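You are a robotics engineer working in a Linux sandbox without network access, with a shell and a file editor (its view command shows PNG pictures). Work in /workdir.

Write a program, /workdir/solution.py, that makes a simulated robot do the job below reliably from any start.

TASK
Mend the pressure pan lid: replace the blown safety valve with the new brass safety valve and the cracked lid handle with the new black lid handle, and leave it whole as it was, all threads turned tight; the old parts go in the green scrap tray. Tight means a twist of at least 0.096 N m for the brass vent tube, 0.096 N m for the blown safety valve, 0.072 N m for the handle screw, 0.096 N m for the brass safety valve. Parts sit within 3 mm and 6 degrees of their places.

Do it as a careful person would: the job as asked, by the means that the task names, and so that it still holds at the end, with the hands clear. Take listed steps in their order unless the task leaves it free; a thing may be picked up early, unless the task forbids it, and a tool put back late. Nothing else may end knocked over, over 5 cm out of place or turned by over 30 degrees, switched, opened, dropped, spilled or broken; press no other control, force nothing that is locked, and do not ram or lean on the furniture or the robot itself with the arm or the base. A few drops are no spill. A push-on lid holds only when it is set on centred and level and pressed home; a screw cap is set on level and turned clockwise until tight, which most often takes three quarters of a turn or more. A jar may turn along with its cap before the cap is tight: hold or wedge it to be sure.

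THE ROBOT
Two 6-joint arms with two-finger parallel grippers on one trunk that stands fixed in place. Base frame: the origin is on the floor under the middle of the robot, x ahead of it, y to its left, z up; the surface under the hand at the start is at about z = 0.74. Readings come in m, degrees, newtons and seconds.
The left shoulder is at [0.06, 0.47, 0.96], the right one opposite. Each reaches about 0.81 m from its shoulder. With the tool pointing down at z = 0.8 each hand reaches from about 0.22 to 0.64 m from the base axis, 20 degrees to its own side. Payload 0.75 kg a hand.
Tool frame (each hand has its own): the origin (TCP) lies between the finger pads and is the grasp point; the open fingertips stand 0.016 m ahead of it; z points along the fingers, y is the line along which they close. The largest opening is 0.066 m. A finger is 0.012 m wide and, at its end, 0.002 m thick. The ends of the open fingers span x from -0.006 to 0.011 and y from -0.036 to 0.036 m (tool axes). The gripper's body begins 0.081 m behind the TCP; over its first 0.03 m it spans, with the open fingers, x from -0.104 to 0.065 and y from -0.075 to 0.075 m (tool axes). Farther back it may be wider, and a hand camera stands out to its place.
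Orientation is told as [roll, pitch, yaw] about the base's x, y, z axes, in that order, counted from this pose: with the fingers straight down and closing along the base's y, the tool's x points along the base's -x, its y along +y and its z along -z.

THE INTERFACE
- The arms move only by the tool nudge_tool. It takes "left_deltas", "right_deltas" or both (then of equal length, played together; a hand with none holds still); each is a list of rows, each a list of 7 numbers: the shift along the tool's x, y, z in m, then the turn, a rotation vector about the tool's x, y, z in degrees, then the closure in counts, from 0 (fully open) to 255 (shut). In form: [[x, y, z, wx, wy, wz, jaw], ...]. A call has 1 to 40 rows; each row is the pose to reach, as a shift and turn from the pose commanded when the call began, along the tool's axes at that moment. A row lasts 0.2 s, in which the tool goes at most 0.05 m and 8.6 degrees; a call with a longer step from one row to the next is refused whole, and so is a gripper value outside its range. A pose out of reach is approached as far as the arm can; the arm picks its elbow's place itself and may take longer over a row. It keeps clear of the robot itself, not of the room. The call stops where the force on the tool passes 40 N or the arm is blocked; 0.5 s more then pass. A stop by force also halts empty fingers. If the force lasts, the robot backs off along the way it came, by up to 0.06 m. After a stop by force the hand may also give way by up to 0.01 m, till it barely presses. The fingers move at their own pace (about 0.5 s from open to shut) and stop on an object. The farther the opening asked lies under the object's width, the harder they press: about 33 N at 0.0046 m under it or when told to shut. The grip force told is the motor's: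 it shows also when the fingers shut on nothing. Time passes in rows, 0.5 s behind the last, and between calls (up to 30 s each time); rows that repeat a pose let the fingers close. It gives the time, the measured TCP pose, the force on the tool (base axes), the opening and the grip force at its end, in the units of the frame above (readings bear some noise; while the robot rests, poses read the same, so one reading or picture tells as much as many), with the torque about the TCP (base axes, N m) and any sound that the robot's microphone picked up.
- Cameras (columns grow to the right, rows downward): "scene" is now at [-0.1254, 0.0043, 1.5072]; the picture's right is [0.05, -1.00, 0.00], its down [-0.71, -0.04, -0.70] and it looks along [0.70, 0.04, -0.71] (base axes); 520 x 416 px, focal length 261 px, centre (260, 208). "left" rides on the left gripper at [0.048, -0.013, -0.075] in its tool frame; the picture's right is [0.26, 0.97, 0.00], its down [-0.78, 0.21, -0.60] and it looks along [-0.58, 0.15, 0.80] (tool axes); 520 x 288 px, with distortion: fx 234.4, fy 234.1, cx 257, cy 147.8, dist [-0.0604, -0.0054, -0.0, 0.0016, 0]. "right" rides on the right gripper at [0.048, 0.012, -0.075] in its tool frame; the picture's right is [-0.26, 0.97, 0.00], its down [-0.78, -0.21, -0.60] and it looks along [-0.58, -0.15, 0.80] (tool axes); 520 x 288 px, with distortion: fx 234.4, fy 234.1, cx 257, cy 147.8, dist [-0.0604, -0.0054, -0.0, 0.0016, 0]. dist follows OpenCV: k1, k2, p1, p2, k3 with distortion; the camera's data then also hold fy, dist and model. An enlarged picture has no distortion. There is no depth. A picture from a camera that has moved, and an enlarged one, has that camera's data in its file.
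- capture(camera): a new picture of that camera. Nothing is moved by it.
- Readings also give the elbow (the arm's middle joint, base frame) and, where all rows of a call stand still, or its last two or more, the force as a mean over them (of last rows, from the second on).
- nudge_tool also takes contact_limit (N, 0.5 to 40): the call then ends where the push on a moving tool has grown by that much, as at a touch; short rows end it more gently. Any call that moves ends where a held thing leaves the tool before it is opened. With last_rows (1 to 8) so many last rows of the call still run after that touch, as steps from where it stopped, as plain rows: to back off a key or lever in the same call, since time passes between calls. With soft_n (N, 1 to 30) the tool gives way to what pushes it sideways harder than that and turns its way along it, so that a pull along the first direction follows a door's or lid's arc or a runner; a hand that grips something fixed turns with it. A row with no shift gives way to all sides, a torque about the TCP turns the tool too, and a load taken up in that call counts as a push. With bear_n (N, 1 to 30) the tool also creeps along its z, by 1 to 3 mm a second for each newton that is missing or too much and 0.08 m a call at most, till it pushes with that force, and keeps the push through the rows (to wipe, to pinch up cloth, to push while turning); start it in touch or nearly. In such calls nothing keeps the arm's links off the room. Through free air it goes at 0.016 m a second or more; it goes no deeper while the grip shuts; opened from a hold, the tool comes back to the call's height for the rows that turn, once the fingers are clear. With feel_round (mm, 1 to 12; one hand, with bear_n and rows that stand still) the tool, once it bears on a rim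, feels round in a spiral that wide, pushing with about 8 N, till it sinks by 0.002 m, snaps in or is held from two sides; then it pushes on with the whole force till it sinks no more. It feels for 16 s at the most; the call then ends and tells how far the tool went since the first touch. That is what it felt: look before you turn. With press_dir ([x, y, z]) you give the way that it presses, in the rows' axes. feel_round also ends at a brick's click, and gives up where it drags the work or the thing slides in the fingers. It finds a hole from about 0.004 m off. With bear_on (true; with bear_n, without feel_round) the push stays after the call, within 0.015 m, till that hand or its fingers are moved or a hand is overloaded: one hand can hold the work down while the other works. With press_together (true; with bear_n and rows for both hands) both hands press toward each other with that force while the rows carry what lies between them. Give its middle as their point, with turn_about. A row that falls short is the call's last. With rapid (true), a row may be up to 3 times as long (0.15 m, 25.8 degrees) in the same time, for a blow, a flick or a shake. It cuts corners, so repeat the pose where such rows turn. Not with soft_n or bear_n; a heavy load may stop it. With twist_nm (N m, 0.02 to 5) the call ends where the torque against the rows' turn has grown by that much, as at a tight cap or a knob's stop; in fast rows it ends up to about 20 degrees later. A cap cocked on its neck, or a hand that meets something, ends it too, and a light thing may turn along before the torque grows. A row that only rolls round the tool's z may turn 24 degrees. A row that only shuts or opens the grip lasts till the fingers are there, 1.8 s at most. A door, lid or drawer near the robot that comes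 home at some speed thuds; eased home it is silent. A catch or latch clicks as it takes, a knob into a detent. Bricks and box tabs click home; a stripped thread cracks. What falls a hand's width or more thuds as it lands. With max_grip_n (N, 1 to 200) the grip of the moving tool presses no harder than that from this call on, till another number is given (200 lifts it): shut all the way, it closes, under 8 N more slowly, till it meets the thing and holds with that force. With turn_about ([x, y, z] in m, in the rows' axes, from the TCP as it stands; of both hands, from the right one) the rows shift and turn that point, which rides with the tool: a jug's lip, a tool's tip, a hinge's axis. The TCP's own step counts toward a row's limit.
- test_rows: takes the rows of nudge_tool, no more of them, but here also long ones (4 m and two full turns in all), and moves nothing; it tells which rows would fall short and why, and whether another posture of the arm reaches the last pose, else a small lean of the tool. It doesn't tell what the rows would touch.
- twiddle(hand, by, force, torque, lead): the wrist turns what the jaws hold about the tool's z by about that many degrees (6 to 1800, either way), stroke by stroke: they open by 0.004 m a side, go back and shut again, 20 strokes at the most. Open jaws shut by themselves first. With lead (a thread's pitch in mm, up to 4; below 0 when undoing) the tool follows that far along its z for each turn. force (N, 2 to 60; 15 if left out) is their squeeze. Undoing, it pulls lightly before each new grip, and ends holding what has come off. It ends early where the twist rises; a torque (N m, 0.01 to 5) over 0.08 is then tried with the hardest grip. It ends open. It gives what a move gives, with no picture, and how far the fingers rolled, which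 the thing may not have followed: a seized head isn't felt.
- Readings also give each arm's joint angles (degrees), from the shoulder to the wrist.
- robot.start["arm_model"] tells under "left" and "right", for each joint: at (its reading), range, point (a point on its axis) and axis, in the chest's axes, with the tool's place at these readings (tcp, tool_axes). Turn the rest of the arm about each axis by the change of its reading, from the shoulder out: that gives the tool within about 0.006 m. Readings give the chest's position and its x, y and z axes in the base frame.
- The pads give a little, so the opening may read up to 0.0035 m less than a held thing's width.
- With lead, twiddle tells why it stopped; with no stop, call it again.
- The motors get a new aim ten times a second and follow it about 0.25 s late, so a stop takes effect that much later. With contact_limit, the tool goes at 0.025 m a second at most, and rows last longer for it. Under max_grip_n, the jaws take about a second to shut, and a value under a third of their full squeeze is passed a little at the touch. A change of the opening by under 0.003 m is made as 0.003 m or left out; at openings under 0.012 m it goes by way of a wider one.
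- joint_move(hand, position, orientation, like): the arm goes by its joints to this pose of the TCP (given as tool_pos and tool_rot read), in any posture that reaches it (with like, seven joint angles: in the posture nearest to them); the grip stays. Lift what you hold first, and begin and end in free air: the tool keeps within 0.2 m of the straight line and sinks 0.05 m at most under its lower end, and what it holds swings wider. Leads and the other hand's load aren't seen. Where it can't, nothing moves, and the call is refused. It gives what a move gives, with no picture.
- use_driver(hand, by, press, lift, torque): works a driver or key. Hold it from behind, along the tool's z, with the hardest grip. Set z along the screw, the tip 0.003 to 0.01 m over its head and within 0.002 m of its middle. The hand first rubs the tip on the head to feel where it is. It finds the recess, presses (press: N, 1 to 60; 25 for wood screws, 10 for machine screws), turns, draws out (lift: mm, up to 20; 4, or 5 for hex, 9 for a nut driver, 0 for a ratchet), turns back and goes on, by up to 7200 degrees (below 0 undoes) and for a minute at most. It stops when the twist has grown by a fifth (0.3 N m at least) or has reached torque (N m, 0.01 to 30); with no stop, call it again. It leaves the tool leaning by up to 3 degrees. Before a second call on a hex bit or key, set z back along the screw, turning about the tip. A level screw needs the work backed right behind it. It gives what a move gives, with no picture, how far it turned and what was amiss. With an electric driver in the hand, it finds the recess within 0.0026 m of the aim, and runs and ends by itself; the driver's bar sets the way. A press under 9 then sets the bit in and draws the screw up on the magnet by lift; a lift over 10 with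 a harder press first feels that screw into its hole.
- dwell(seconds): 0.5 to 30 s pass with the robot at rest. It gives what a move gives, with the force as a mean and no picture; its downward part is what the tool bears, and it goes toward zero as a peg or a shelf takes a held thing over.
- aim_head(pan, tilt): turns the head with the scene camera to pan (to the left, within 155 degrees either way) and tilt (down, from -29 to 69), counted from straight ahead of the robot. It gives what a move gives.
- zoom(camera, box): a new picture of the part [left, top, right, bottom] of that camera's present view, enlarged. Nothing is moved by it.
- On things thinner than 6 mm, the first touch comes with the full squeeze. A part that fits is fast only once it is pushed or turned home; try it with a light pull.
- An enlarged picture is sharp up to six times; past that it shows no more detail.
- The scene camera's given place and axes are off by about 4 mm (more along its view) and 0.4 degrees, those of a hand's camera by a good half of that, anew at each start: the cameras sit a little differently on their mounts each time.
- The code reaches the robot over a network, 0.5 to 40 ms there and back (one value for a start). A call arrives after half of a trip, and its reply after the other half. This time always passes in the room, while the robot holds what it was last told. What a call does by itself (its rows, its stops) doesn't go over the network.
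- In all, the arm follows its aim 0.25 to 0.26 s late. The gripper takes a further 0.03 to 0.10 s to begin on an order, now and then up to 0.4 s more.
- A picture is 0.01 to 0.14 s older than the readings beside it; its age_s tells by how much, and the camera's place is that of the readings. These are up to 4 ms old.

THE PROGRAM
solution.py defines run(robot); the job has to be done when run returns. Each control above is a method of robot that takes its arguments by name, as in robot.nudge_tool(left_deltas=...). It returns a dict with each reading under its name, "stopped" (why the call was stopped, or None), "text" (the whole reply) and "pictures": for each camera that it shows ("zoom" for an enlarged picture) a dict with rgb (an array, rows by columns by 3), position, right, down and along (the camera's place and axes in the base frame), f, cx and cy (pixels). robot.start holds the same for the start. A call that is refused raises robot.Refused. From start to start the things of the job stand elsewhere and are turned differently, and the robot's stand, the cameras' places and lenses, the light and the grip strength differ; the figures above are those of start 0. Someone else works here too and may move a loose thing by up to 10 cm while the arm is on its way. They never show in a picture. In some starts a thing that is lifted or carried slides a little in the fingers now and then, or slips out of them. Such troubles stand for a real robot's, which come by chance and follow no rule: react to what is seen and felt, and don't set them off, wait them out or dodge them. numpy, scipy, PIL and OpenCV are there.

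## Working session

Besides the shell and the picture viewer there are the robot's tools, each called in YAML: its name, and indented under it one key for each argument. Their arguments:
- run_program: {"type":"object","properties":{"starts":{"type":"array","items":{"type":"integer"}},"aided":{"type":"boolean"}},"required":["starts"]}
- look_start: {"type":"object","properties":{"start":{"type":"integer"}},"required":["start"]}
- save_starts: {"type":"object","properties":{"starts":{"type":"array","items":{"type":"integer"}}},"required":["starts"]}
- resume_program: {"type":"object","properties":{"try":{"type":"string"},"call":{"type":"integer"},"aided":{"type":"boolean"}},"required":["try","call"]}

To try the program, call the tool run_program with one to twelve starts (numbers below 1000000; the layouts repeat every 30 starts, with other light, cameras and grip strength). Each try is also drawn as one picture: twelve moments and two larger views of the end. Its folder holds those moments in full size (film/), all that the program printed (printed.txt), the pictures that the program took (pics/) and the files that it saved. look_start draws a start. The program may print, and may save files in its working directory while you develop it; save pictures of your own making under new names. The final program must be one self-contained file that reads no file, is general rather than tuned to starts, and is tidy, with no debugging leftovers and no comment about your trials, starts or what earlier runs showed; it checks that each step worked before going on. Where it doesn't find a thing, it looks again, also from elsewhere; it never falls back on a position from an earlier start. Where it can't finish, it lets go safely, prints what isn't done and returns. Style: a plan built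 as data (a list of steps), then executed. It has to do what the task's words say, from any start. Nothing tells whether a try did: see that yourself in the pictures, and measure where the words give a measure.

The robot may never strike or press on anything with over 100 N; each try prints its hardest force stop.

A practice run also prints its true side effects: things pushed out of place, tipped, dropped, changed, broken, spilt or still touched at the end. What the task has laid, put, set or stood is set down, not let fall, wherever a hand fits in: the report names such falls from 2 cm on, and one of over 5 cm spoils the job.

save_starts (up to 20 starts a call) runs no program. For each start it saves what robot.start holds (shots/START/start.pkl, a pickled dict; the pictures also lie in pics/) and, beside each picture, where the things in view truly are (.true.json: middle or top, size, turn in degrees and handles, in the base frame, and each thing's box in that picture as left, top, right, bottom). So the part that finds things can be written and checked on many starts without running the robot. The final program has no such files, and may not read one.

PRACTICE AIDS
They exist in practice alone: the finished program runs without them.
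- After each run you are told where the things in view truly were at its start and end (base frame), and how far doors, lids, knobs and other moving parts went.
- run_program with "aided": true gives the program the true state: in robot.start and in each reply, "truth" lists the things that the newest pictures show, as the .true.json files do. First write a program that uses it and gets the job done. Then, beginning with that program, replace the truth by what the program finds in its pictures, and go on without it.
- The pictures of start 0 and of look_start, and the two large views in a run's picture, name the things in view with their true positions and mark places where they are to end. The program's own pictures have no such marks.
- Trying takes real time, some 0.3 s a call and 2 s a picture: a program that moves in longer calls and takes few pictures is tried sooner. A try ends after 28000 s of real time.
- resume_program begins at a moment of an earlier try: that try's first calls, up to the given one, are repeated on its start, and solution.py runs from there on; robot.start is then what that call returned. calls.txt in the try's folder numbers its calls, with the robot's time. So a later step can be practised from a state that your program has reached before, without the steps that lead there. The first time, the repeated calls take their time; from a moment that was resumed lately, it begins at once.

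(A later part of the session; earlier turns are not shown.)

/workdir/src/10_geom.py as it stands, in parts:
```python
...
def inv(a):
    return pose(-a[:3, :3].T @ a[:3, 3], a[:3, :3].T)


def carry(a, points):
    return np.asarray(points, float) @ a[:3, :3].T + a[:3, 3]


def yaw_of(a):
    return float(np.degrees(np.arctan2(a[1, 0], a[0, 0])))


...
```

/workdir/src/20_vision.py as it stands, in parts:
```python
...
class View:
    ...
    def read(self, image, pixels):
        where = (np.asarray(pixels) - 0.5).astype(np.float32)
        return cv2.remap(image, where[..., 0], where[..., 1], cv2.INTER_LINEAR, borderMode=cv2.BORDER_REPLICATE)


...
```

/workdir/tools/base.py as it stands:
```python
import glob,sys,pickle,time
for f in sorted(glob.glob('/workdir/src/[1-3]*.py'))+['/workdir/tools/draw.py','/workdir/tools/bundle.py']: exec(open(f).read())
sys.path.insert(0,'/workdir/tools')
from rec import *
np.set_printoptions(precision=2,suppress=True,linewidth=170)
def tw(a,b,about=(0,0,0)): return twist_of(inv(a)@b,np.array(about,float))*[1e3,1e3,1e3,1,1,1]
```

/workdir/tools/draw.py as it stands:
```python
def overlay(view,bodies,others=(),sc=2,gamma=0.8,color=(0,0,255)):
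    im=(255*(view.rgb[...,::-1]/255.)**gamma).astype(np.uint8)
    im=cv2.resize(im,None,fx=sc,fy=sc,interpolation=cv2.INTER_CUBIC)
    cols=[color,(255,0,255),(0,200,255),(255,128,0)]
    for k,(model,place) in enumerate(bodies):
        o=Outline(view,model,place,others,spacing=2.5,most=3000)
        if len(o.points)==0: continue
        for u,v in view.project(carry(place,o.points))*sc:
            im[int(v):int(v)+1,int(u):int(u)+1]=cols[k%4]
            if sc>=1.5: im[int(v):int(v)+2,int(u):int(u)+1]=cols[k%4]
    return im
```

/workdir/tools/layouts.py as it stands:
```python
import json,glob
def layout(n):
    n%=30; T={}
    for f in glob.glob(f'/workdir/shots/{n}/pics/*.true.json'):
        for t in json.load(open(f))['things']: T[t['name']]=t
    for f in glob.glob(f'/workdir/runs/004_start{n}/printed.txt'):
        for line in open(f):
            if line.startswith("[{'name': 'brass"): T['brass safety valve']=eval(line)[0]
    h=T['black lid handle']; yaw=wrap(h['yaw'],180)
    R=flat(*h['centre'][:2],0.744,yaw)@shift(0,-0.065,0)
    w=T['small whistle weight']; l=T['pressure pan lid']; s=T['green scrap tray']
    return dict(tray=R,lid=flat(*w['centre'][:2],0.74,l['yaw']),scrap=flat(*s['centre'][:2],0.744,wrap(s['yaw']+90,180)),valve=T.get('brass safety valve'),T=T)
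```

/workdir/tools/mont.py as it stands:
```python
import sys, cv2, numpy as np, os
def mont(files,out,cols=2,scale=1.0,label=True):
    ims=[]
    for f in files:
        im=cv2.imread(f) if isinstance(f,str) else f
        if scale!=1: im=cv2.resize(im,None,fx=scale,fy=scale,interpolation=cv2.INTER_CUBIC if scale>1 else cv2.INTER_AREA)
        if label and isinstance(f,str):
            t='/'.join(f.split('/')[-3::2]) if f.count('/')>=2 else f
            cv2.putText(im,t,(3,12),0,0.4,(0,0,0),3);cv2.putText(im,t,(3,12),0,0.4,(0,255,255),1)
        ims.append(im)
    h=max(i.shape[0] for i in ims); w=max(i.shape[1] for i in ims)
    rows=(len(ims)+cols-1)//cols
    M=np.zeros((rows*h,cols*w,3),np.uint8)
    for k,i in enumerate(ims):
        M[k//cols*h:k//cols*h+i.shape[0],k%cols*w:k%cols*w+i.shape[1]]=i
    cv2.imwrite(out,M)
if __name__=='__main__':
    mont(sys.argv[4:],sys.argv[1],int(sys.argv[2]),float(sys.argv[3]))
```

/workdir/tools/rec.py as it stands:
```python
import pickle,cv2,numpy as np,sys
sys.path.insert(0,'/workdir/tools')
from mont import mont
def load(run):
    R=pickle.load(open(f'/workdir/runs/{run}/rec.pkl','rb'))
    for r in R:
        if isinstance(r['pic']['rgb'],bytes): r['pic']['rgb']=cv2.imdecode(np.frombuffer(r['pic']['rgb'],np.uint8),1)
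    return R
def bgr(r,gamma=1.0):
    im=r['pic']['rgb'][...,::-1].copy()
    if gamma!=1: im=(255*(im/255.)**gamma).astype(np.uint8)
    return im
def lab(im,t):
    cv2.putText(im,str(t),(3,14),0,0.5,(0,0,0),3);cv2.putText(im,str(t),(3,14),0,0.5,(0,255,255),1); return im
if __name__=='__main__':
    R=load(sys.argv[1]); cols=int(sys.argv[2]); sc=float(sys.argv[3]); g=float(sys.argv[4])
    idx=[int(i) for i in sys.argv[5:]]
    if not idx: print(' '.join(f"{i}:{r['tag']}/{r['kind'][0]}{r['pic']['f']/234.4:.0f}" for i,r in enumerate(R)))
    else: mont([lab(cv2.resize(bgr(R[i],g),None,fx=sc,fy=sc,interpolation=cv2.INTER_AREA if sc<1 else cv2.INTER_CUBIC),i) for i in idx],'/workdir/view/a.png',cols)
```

View /workdir/view/a.png

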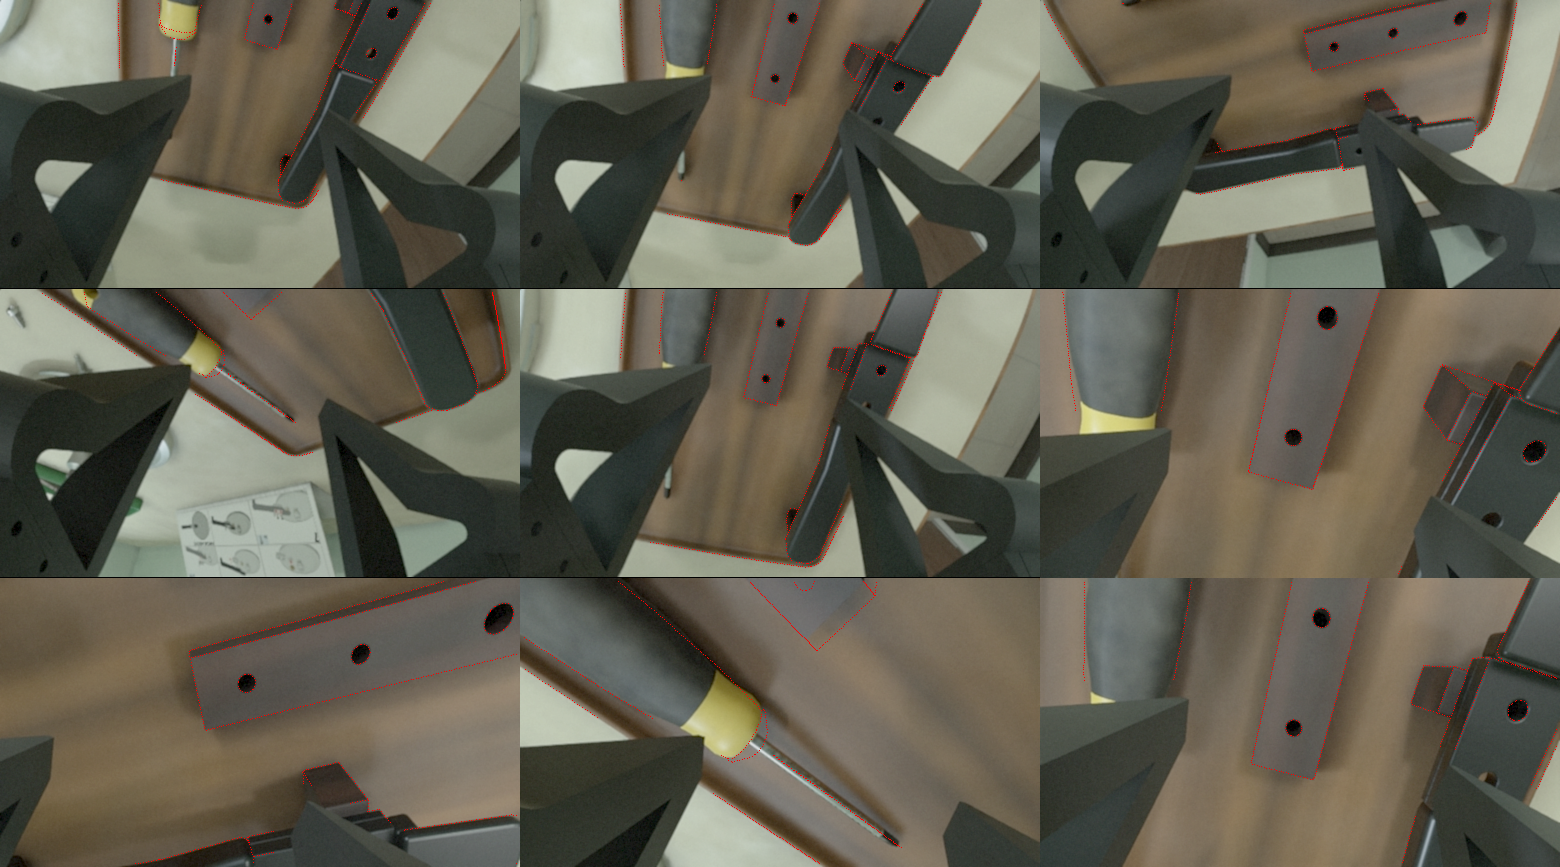

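```bash
cd /workdir && ls runs/004_start1/pics; python3 - <<'E'
import sys,glob; sys.path.insert(0,'/workdir/tools')
from mont import mont
mont([glob.glob(f'/workdir/runs/004_start{n}/pics/005*.png')[0] for n in (1,3,8,9,13,19)],'/workdir/view/a.png',3)
E
python3 - <<'E'
import sys; sys.path.insert(0,'/workdir/tools')
exec(open('/workdir/tools/base.py').read()); exec(open('/workdir/tools/layouts.py').read())
for n in range(20):
    l=layout(n); f=lambda a:(round(a[0,3],3),round(a[1,3],3),round(yaw_of(a)))
    v=l['valve']
    print(n,'lid',f(l['lid']),'tray',f(l['tray']),'scrap',f(l['scrap']),'valve',v and ((carry(inv(l['tray']),v['centre'])*1e3).round(),v['centre'],v['tilt']))
E
```

```text
000_left.json
000_left.png
000_right.json
000_right.png
000_scene.json
000_scene.png
005_scene.json
005_scene.png
006_zoom.json
006_zoom.png
007_zoom.json
007_zoom.png
0 lid (np.float64(0.437), np.float64(0.14), -87) tray (np.float64(0.44), np.float64(0.404), -2) scrap (np.float64(0.463), np.float64(-0.25), 11) valve None
1 lid (np.float64(0.489), np.float64(0.092), -119) tray (np.float64(0.479), np.float64(0.378), 7) scrap (np.float64(0.469), np.float64(-0.243), 3) valve (array([ 72., 170.,   5.]), [0.53, 0.556, 0.749], 0)
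2 lid (np.float64(0.454), np.float64(0.114), -117) tray (np.float64(0.453), np.float64(0.408), -3) scrap (np.float64(0.442), np.float64(-0.237), 8) valve (array([-182.,  -98.,    5.]), [0.266, 0.32, 0.749], 0)
3 lid (np.float64(0.424), np.float64(0.125), -57) tray (np.float64(0.45), np.float64(0.406), -4) scrap (np.float64(0.433), np.float64(-0.207), -1) valve (array([-53., 169.,   5.]), [0.409, 0.578, 0.749], 90)
4 lid (np.float64(0.449), np.float64(0.076), -122) tray (np.float64(0.514), np.float64(0.37), 2) scrap (np.float64(0.53), np.float64(-0.251), 1) valve (array([-144.,   14.,    9.]), [0.37, 0.379, 0.753], 44)
5 lid (np.float64(0.42), np.float64(0.224), -87) tray (np.float64(0.458), np.float64(0.507), -2) scrap (np.float64(0.437), np.float64(-0.151), 3) valve (array([-144.,  -82.,    9.]), [0.311, 0.43, 0.753], 0)
6 lid (np.float64(0.471), np.float64(0.091), -109) tray (np.float64(0.436), np.float64(0.371), 6) scrap (np.float64(0.426), np.float64(-0.296), -4) valve (array([-130.,   22.,    9.]), [0.304, 0.38, 0.753], 0)
7 lid (np.float64(0.426), np.float64(0.061), -119) tray (np.float64(0.399), np.float64(0.343), 0) scrap (np.float64(0.425), np.float64(-0.293), 0) valve (array([  5., 132.,   5.]), [0.404, 0.475, 0.749], 0)
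8 lid (np.float64(0.401), np.float64(0.222), -65) tray (np.float64(0.449), np.float64(0.506), 6) scrap (np.float64(0.472), np.float64(-0.132), 0) valve (array([  7., -82.,  14.]), [0.464, 0.425, 0.758], 134)
9 lid (np.float64(0.467), np.float64(0.192), -70) tray (np.float64(0.498), np.float64(0.448), -1) scrap (np.float64(0.487), np.float64(-0.151), 0) valve (array([-53., 125.,   5.]), [0.447, 0.574, 0.749], 90)
10 lid (np.float64(0.498), np.float64(0.141), -92) tray (np.float64(0.43), np.float64(0.407), 6) scrap (np.float64(0.466), np.float64(-0.228), -1) valve (array([-158.,    4.,   18.]), [0.272, 0.395, 0.762], 0)
11 lid (np.float64(0.475), np.float64(0.166), -97) tray (np.float64(0.54), np.float64(0.454), 1) scrap (np.float64(0.545), np.float64(-0.19), 0) valve (array([ 35., 152.,   5.]), [0.572, 0.607, 0.749], 0)
12 lid (np.float64(0.516), np.float64(0.139), -126) tray (np.float64(0.564), np.float64(0.417), 1) scrap (np.float64(0.531), np.float64(-0.251), -10) valve (array([-200.,  -59.,    5.]), [0.365, 0.355, 0.749], 0)
13 lid (np.float64(0.416), np.float64(0.103), -115) tray (np.float64(0.455), np.float64(0.418), -3) scrap (np.float64(0.449), np.float64(-0.248), 1) valve (array([-158.,   78.,   18.]), [0.301, 0.504, 0.762], 0)
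14 lid (np.float64(0.442), np.float64(0.236), -104) tray (np.float64(0.445), np.float64(0.514), -7) scrap (np.float64(0.431), np.float64(-0.152), 5) valve (array([74., -4.,  9.]), [0.518, 0.501, 0.753], 0)
15 lid (np.float64(0.496), np.float64(0.219), -109) tray (np.float64(0.495), np.float64(0.5), 0) scrap (np.float64(0.504), np.float64(-0.139), 6) valve (array([-183.,  -57.,    5.]), [0.312, 0.443, 0.749], 0)
16 lid (np.float64(0.478), np.float64(0.161), -102) tray (np.float64(0.435), np.float64(0.46), -2) scrap (np.float64(0.475), np.float64(-0.191), -1) valve (array([-109., -267.,    5.]), [0.316, 0.197, 0.749], 0)
17 lid (np.float64(0.415), np.float64(0.131), -100) tray (np.float64(0.46), np.float64(0.406), 0) scrap (np.float64(0.478), np.float64(-0.244), -8) valve (array([-199.,  -70.,    5.]), [0.261, 0.336, 0.749], 90)
18 lid (np.float64(0.401), np.float64(0.12), -106) tray (np.float64(0.455), np.float64(0.404), 5) scrap (np.float64(0.424), np.float64(-0.234), -3) valve (array([-41., 127.,   5.]), [0.403, 0.527, 0.749], 90)
19 lid (np.float64(0.445), np.float64(0.138), -84) tray (np.float64(0.447), np.float64(0.393), 1) scrap (np.float64(0.448), np.float64(-0.228), -2) valve (array([ 78., 139.,   5.]), [0.523, 0.533, 0.749], 0)
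```

View /workdir/view/a.png

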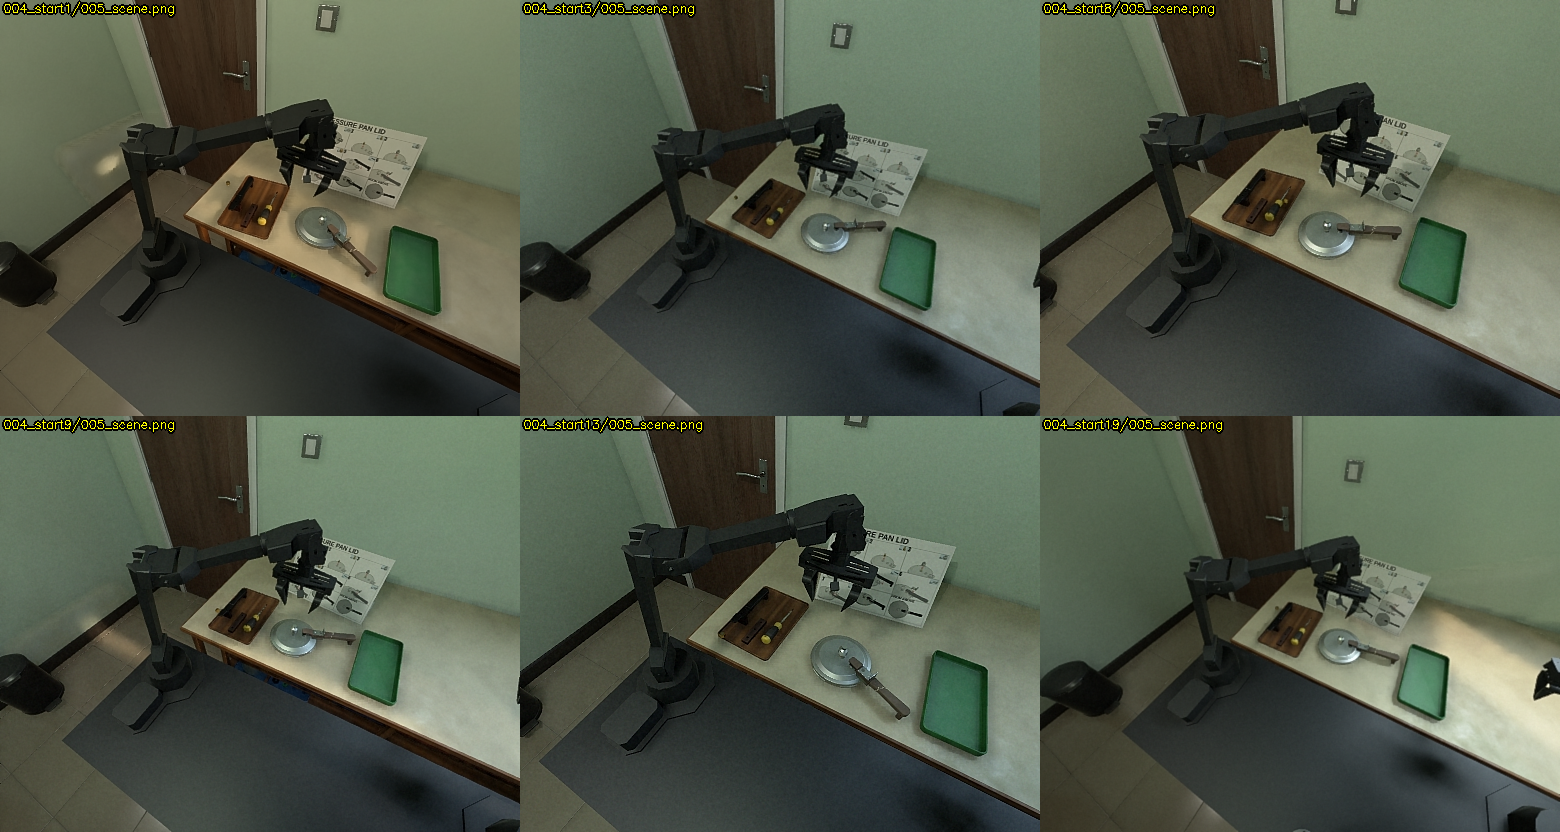

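```bash
cd /workdir && cat exp/e13.py exp/e14.py; cat runs/017_start5/log.txt | cut -c1-230 | head -60; cat runs/022_start5/log.txt | cut -c1-200 | head -50
```

```text
def run(robot):
  try:
    link=Link(robot); a=Arm(link,'right')
    c=np.array(thing(robot.start['truth'],'scrap tray')[0]['top'])
    G=pose((0.40,c[1],0.744+0.016+0.02),down(0))
    a.move(G,opening=0.0); show(a)
    z0=a.told[2,3]
    def step(dx,dy,dz,n=4,**k):
        v=a.told[:3,:3].T@np.array([dx,dy,dz])*MM
        r=a.rows([[*v,0,0,0,255]]*n,**k); P(len(CALLS),(dx,dy,dz),k,'pos',((a.told[:3,3]-G[:3,3])*1e3).round(1),'F',r['right_wrist_force'],'mean',r.get('right_mean force'),'T',r['right_torque'],'q',a.joints.round(2),r['stopped'] or '')
    for i in range(18): step(0,0,-3)
    for i in range(3): step(0,0,0,10)
    for i in range(12): step(0,0,3)
    for i in range(2): step(0,0,0,10)
    for n in (2,2,5,5,10,2,1): step(0,0,0,20,bear_n=n)
    for i in range(2): step(0,0,0,10)
    step(0,0,20,2); step(0,0,0,10)
    step(0,0,-40,1,contact_limit=3);step(0,0,0,10)
    step(0,0,20,2); step(0,0,0,10)
    step(0,0,-40,1,contact_limit=6);step(0,0,0,10)
    step(0,0,30,2)
  finally: dump()
def run(robot):
  S={}
  try:
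    link,a,b=resume(robot,SAVED); L=SAVED['L']; about=np.array([0.098,0,0.052]); M=LID+HANDLE+GUARD
    def peek(tag):
        a.views((carry(L,(x*MM,0,0.056)),4),whole=False); P(tag,len(CALLS),len(REC)-1,link.now['t'],tw(at(0),a.tool,TIP)[:3],a.force.round(1),a.opening,[(t['centre'],t['yaw'],t['tilt'],t['foot_top_z']) for t in REC[-1]['truth'] if 'screw' in t['name'] and 'handle' in t['name']],truths('pan lid'),'real',round(_time.time()-T0))
    def at(h): return L@shift(x*MM,0,52*MM+7.65*MM*np.sin(np.radians(lean)))@pose(rot=turn((0,-lean,0))@down(0))@shift(-0.3*MM,0,-0.016-h*MM)
    x,lean,half=110,13,21
    a.touching=True; a.aim=a.joints+a.felt_lead(); peek('start')
    for i in range(3): strokes2(a,2,half,-half); peek('more')
    a.grip(0); peek('shut')
    a.touching=False; T=a.tool
    a.move(shift(0,0,0.006)@T,pace=0.003); peek('up')
    a.move(shift(0,0,0.001)@T,pace=0.003); peek('down'); a.grip(0.014); peek('open')
    a.move(at(26)); L=look_lid(a,L,M,about,(0.003,2))
    x,lean,half=86,0,19
    a.move(at(26),opening=0.014); L=look_lid(a,L,M,about)
    a.move(at(7)); P('settle',a.settle(at(6),height=2*MM,level=0.7*MM)*1e3); L=look_lid(a,L,M,about)
    a.move(at(2),pace=0.003); P(tw(at(0),a.tool,TIP)); a.touching=True; a.move(at(-1),pace=0.003); P(tw(at(0),a.tool,TIP)); show(a); a.bear(4); show(a)
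    for i in range(16):
        r=strokes2(a,6,half,-half); peek('stroke')
    S[0]=state(a,b,L=L,call=len(CALLS))
    a.touching=False
    a.move(at(30)); L=look_lid(a,L,M,about,(0.003,2)); S[1]=state(a,b,L=L,call=len(CALLS))
  finally: dump(S=S)
start 69 1 190.8 [-1.94  2.14 -0.73] [ 1.3 -0.8  1.3] 0.013 [([0.425, 0.137, 0.785], -85.0, 0, [0.774, 0.796]), ([0.427, 0.113, 0.79], -77.0, 0, [0.779, 0.801])] [([0.419, 0.211, 0.76], -85.0, 0), ([0.782, 0.138, 0.873], -95.0, 0)
more 72 3 195.2 [-1.87  2.12 -0.86] [-0.2  0.4  0.7] 0.0132 [([0.425, 0.137, 0.785], -85.0, 0, [0.774, 0.796]), ([0.427, 0.113, 0.79], -77.0, 0, [0.779, 0.801])] [([0.419, 0.211, 0.76], -85.0, 0), ([0.782, 0.138, 0.873], -95.0, 0)
more 75 5 200.0 [-1.94  1.96 -0.23] [ 1.6 -0.8 -0.1] 0.0132 [([0.425, 0.137, 0.785], -85.0, 0, [0.774, 0.796]), ([0.427, 0.113, 0.79], -77.0, 0, [0.779, 0.801])] [([0.419, 0.211, 0.76], -85.0, 0), ([0.782, 0.138, 0.873], -95.0, 0)
more 78 7 204.1 [-2.13  1.62 -1.05] [-2.6  2.2  0.8] 0.0132 [([0.424, 0.137, 0.785], -85.0, 0, [0.774, 0.796]), ([0.426, 0.113, 0.79], -77.0, 0, [0.779, 0.801])] [([0.418, 0.212, 0.76], -85.0, 0), ([0.782, 0.138, 0.873], -95.0, 0)
shut 81 9 205.3 [-2.12  1.7  -0.96] [-2.4  1.7  1. ] 0.0079 [([0.424, 0.137, 0.785], -85.0, 0, [0.774, 0.796]), ([0.426, 0.113, 0.79], -77.0, 0, [0.779, 0.801])] [([0.418, 0.212, 0.76], -85.0, 0), ([0.782, 0.138, 0.873], -95.0, 0)
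up 84 11 206.4 [-0.98  0.41 -2.4 ] [ 2.9 -2.7 -5.8] 0.0079 [([0.423, 0.139, 0.785], -85.0, 0, [0.774, 0.796]), ([0.425, 0.114, 0.792], -77.0, 0, [0.781, 0.803])] [([0.417, 0.213, 0.76], -86.0, 0), ([0.782, 0.138, 0.873], -95.0, 0)
down 87 13 207.2 [-2.32  1.49 -2.85] [-5.   3.   1.1] 0.0081 [([0.424, 0.138, 0.785], -85.0, 0, [0.774, 0.796]), ([0.426, 0.114, 0.791], -77.0, 1, [0.78, 0.802])] [([0.418, 0.212, 0.76], -85.0, 0), ([0.782, 0.138, 0.873], -95.0, 0
open 90 15 208.3 [-2.18  1.59 -2.26] [-6.   5.1  1. ] 0.0139 [([0.424, 0.138, 0.785], -85.0, 0, [0.774, 0.796]), ([0.426, 0.114, 0.79], -77.0, 0, [0.779, 0.801])] [([0.418, 0.212, 0.76], -85.0, 0), ([0.782, 0.138, 0.873], -95.0, 0
look 0.85 583 new [ 0.31 -0.04  0.    1.59] offs [-0.61  0.13 -0.44  2.64  0.83  0.01]
look 0.76 549 new [0.44 0.18 0.05 0.66] offs [-0.63  0.1  -0.44  2.55  0.59  0.84]
settle [-0.09 -0.48 -0.82]
look 0.75 406 new [ 0.07 -0.02  0.05  0.1 ] offs [-0.64  0.12 -0.44  2.56  0.57  0.88]
[-1.06 -0.36 -3.27  0.05 -0.3   0.39]
[-0.43  0.3   0.08 -0.26 -0.29  0.16]
 #107 t 218.8 real 390 F [ 0.7 -0.6  5.5] T [0.1, 0.18, 0.01] op 0.0139 0.1 q [ 43.6  38.5  81.6  -2.6  59.3 -44.5] 
 #108 t 219.9 real 395 F [ 3.5 -3.4  5.4] T [0.18, 0.14, 0.02] op 0.0139 0.0 q [ 43.7  38.5  81.7  -2.7  59.2 -44.4] 
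stroke 111 23 231.7 [-0.4  -0.13 -0.01] [-0.1 -0.8  2.7] 0.0128 [([0.423, 0.139, 0.785], 58.0, 0, [0.774, 0.796]), ([0.424, 0.115, 0.79], -87.0, 6, [0.779, 0.802])] [([0.417, 0.213, 0.76], -85.0, 0), ([0.782, 0.138, 0.873], -95.0,
stroke 114 25 244.2 [-0.71 -0.06 -0.31] [-1.1  2.2  0. ] 0.0128 [([0.423, 0.139, 0.786], -139.0, 0, [0.775, 0.797]), ([0.425, 0.115, 0.79], -88.0, 0, [0.779, 0.801])] [([0.416, 0.213, 0.76], -85.0, 0), ([0.782, 0.138, 0.873], -95.
stroke 117 27 255.4 [-1.1   0.05 -0.  ] [ 2.2 -3.2  1.4] 0.0128 [([0.423, 0.139, 0.786], -21.0, 0, [0.775, 0.797]), ([0.425, 0.115, 0.79], -91.0, 3, [0.779, 0.801])] [([0.416, 0.213, 0.76], -85.0, 0), ([0.782, 0.138, 0.873], -95.0
stroke 120 29 268.0 [-1.11  1.12 -1.9 ] [0.1 0.3 1.5] 0.0125 [([0.424, 0.139, 0.786], 141.0, 0, [0.775, 0.797]), ([0.427, 0.115, 0.79], -53.0, 0, [0.779, 0.801])] [([0.416, 0.213, 0.76], -84.0, 0), ([0.782, 0.138, 0.873], -95.0, 0
stroke 123 31 280.1 [-0.42  0.29 -0.3 ] [-0.8  0.   1. ] 0.0128 [([0.424, 0.139, 0.787], -57.0, 0, [0.776, 0.798]), ([0.427, 0.115, 0.79], -53.0, 0, [0.779, 0.801])] [([0.416, 0.213, 0.76], -84.0, 0), ([0.782, 0.138, 0.873], -95.0
stroke 126 33 291.3 [-0.58 -0.22 -0.1 ] [-0.8  1.5  1.8] 0.0128 [([0.423, 0.138, 0.787], 67.0, 0, [0.776, 0.798]), ([0.425, 0.115, 0.79], -64.0, 5, [0.778, 0.802])] [([0.415, 0.212, 0.76], -84.0, 0), ([0.782, 0.138, 0.873], -95.0,
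stroke 129 35 304.1 [-0.29 -0.17 -0.11] [-2.6  3.   0.7] 0.0128 [([0.423, 0.138, 0.787], -131.0, 0, [0.776, 0.798]), ([0.425, 0.115, 0.79], -54.0, 6, [0.778, 0.802])] [([0.415, 0.212, 0.76], -84.0, 0), ([0.782, 0.138, 0.873], -95.
stroke 132 37 316.2 [-1.27 -0.24 -0.29] [-0.3  0.6  0.8] 0.0128 [([0.423, 0.138, 0.788], 33.0, 0, [0.777, 0.799]), ([0.424, 0.114, 0.79], -56.0, 6, [0.778, 0.802])] [([0.415, 0.212, 0.76], -84.0, 0), ([0.782, 0.138, 0.873], -95.0,
stroke 135 39 328.0 [-0.91 -1.09 -0.3 ] [-1.   0.9  1.3] 0.0128 [([0.423, 0.138, 0.788], 165.0, 0, [0.777, 0.799]), ([0.425, 0.115, 0.79], -48.0, 0, [0.779, 0.801])] [([0.415, 0.212, 0.76], -84.0, 0), ([0.782, 0.138, 0.873], -95.0
stroke 138 41 340.2 [-0.58  0.17 -0.19] [-2.   2.   1.5] 0.0128 [([0.423, 0.138, 0.788], -35.0, 0, [0.777, 0.799]), ([0.425, 0.114, 0.79], -50.0, 5, [0.778, 0.802])] [([0.415, 0.212, 0.76], -84.0, 0), ([0.782, 0.138, 0.873], -95.0
stroke 141 43 352.7 [-0.61 -1.16 -0.  ] [-2.3  2.   0.8] 0.0128 [([0.422, 0.139, 0.789], 133.0, 0, [0.778, 0.8]), ([0.425, 0.115, 0.79], -49.0, 0, [0.779, 0.801])] [([0.414, 0.213, 0.76], -84.0, 0), ([0.782, 0.138, 0.873], -95.0, 
stroke 144 45 364.9 [-0.17 -0.46 -0.31] [-3.8  4.   0.6] 0.0128 [([0.424, 0.138, 0.789], -54.0, 0, [0.778, 0.8]), ([0.427, 0.114, 0.79], -63.0, 0, [0.779, 0.801])] [([0.415, 0.212, 0.76], -83.0, 0), ([0.782, 0.138, 0.873], -95.0, 
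stroke 147 47 376.5 [-0.11  0.32  0.  ] [ 1.  -0.3  1.7] 0.0128 [([0.424, 0.137, 0.789], 83.0, 0, [0.778, 0.8]), ([0.427, 0.113, 0.79], -68.0, 0, [0.779, 0.801])] [([0.415, 0.211, 0.76], -83.0, 0), ([0.782, 0.138, 0.873], -95.0, 0
stroke 150 49 388.5 [-2.81 -1.76  0.09] [ 1.3 -3.4  0.9] 0.013 [([0.422, 0.138, 0.79], -134.0, 0, [0.779, 0.801]), ([0.424, 0.114, 0.79], -71.0, 0, [0.779, 0.801])] [([0.414, 0.212, 0.76], -84.0, 0), ([0.782, 0.138, 0.873], -95.0,
stroke 153 51 401.1 [-0.34 -0.88 -0.41] [-4.6  3.   0.8] 0.0128 [([0.422, 0.14, 0.79], 49.0, 0, [0.779, 0.801]), ([0.424, 0.116, 0.79], -54.0, 2, [0.779, 0.801])] [([0.413, 0.213, 0.76], -83.0, 0), ([0.782, 0.138, 0.873], -95.0, 0
stroke 156 53 413.5 [-0.38  0.51 -0.08] [-1.8  2.3  1.1] 0.0128 [([0.424, 0.139, 0.79], -119.0, 0, [0.779, 0.801]), ([0.426, 0.115, 0.79], -49.0, 0, [0.779, 0.801])] [([0.414, 0.213, 0.76], -83.0, 0), ([0.782, 0.138, 0.873], -95.0
look 0.57 545 new [-0.62  0.38 -0.11  2.2 ] offs [-0.53  0.13 -0.5   2.56  0.57  0.76]
press 373 0 710.5 [44.93  1.55 39.43] [ 0.7 -0.4 10.2] 0.0169 101.0 ([0.39, 0.145, 0.76], 56.0, 0) real 55
[{'name': 'blown safety valve', 'centre': [0.41, 0.174, 0.779], 'size': [0.021, 0.018, 0.019], 'yaw': 101.0, 'tilt': 0, 'foot_top_z': [0.769, 0.788]}]
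0 -0.05 2.81 3.0 0.0169 None [] 
1 -0.089 5.72 6.0 0.0169 None [] 
t 376 1 712.8 [44.96  1.57 39.35] [ 0.6 -1.5 10.9] 0.0169 95.0 ([0.39, 0.145, 0.76], 56.0, 0) real 58
2 -0.04 8.43 9.0 0.0169 None [] 
3 -0.119 11.66 12.0 0.0169 None [] 
t 379 2 715.0 [44.95  1.56 39.35] [ 0.5 -0.7 11. ] 0.0169 89.0 ([0.39, 0.145, 0.76], 56.0, 0) real 61
4 -0.164 14.14 15.0 0.0169 None [] 
5 -0.157 17.23 18.0 0.0169 None [] 
t 382 3 717.3 [44.89  1.67 39.26] [ 0.8 -1.8 11.4] 0.0169 83.0 ([0.39, 0.145, 0.76], 56.0, 0) real 64
6 -0.163 20.05 21.0 0.0169 None [] 
7 -0.137 23.22 24.0 0.0169 None [] 
t 385 4 719.5 [44.85  1.74 39.26] [ 0.9 -1.4 11.4] 0.0169 77.0 ([0.39, 0.145, 0.76], 56.0, 0) real 67
8 -0.183 25.93 27.0 0.0169 None [] 
9 -0.229 28.54 30.0 0.0169 None [] 
t 388 5 721.8 [44.84  1.77 39.16] [ 1.3 -1.6 11.3] 0.0169 72.0 ([0.39, 0.145, 0.76], 56.0, 0) real 70
10 -0.438 29.96 33.0 0.0169 None [] 
11 -0.559 32.86 36.0 0.0172 None [] 
t 391 6 724.0 [45.45  1.91 38.96] [-1.2  0.1 10.5] 0.0172 71.0 ([0.39, 0.146, 0.76], 54.0, 0) real 73
12 -0.467 36.45 39.0 0.0176 None [] 
13 -0.546 38.79 42.0 0.0178 None [] 
t 394 7 726.4 [46.28  2.36 38.85] [ 1.  -2.3 14. ] 0.0178 70.0 ([0.389, 0.147, 0.76], 53.0, 0) real 77
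14 -0.42 42.4 45.0 0.0183 None [] 
15 -0.463 45.48 48.0 0.0185 None [] 
t 397 8 728.8 [47.02  2.03 38.56] [ 0.2  0.  11.3] 0.0185 70.0 ([0.389, 0.147, 0.76], 53.0, 0) real 79
16 -0.427 48.41 51.0 0.0187 None [] 
17 -0.409 51.92 54.0 0.0189 None [] 
t 400 9 731.0 [48.09  1.66 38.44] [ 3.2 -2.9 10.5] 0.0189 70.0 ([0.389, 0.147, 0.76], 53.0, 0) real 82
18 -0.376 55.07 57.0 0.0189 None [] 
19 -0.158 59.37 60.0 0.0187 None [] 
t 403 10 733.2 [49.07  1.82 38.43] [-1.1  1.5  7.5] 0.0187 70.0 ([0.388, 0.147, 0.76], 53.0, 0) real 85
t: 733.2
left_tool_pos: [0.4113, 0.1743, 0.7941]
left_tool_rot: [-0.2, 1.9, -144.3]
left_wrist_force: [-1.1, 1.5, 7.5]
left_torque: [-0.2, -0.14, 0.15]
left_opening: 0.0187
left_grip_force: 32.7
left_joint angles: [40.9, 34.3, 0.0, 92.6, -2.4, 52.8, -102.1]
left_elbow: [0.2251, 0.3271, 1.1741]
right_tool_pos: [0.301, -0.3995, 1.0569]
right_tool_rot: [0.6, -2.2, 1.4]
right_wrist_force: [0.3, 0.1, 0.7]
right_torque: [-0.03, 0.0, 0.0]
right_opening: 0.0506
right_grip_force: 0.0
right_joint angles: [16.3, -21.9, 0.0, 112.7, 0.0, 87.0, 14.8]
right_elbow: [0.0061, -0.486, 1.261]
left joints allow a turn about the tool's z of: [70.0, -270.0]
```

```bash
cd /workdir && df -h . | tail -1; du -sh runs; ls runs/022_start5 runs/022_start5/pics | head -20; head -5 runs/022_start5/calls.txt; tail -3 runs/022_start5/calls.txt; cat runs/004_start1/pics/006_zoom.json; python3 - <<'E'
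exec(open('/workdir/tools/base.py').read()); exec(open('/workdir/tools/layouts.py').read())
for n in range(20):
    l=layout(n); T=l['T']; s2=carry(l['lid'],(0.11,0,0))
    oth=[(k,np.round(carry(inv(l['tray']),v['centre']),2)[:2].tolist(),v['size'][:2]) for k,v in T.items() if 'centre' in v and not any(w in k for w in('lid','tray','screw','valve','whistle','guard','vent'))]
    print(n,round(np.hypot(s2[0]-.06,s2[1]-.47),3),oth)
E
grep -ho "([^()]*0\.87[0-9]\][^()]*)" runs/0*/log.txt | sort | uniq -c | sort -rn | head -5
```

```text
/dev/vda        252G  1.9G   80G   3% /
435M	runs
runs/022_start5:
calls.pkl
calls.txt
film
film.png
log.txt
pics
printed.txt
rec.pkl
solution.py

runs/022_start5/pics:
415_left.json
415_left.png
420_left.json
420_left.png
423_left.json
423_left.png
426_left.json
426_left.png
1 3.4 s nudge_tool
2 4.7 s nudge_tool
3 4.7 s capture
4 4.7 s zoom
5 5.8 s nudge_tool
431 755.9 s nudge_tool
432 757.4 s nudge_tool
433 757.5 s capture
{"position": [-0.1367, 0.0374, 1.504], "right": [0.4702, -0.8826, 0.0], "down": [-0.6558, -0.3493, -0.6693], "along": [0.5907, 0.3147, -0.743], "f": 569.8, "cx": 276.4, "cy": 217.6, "age_s": 0.088}0 0.583 []
1 0.605 []
2 0.57 []
3 0.609 []
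4 0.589 []
5 0.51 []
6 0.612 []
7 0.594 []
8 0.521 []
9 0.586 []
10 0.617 []
11 0.576 []
12 0.574 []
13 0.56 []
14 0.492 []
15 0.535 []
16 0.574 []
17 0.559 []
18 0.552 []
19 0.593 []
     24 ([0.782, 0.138, 0.873], -95.0, 0)
```

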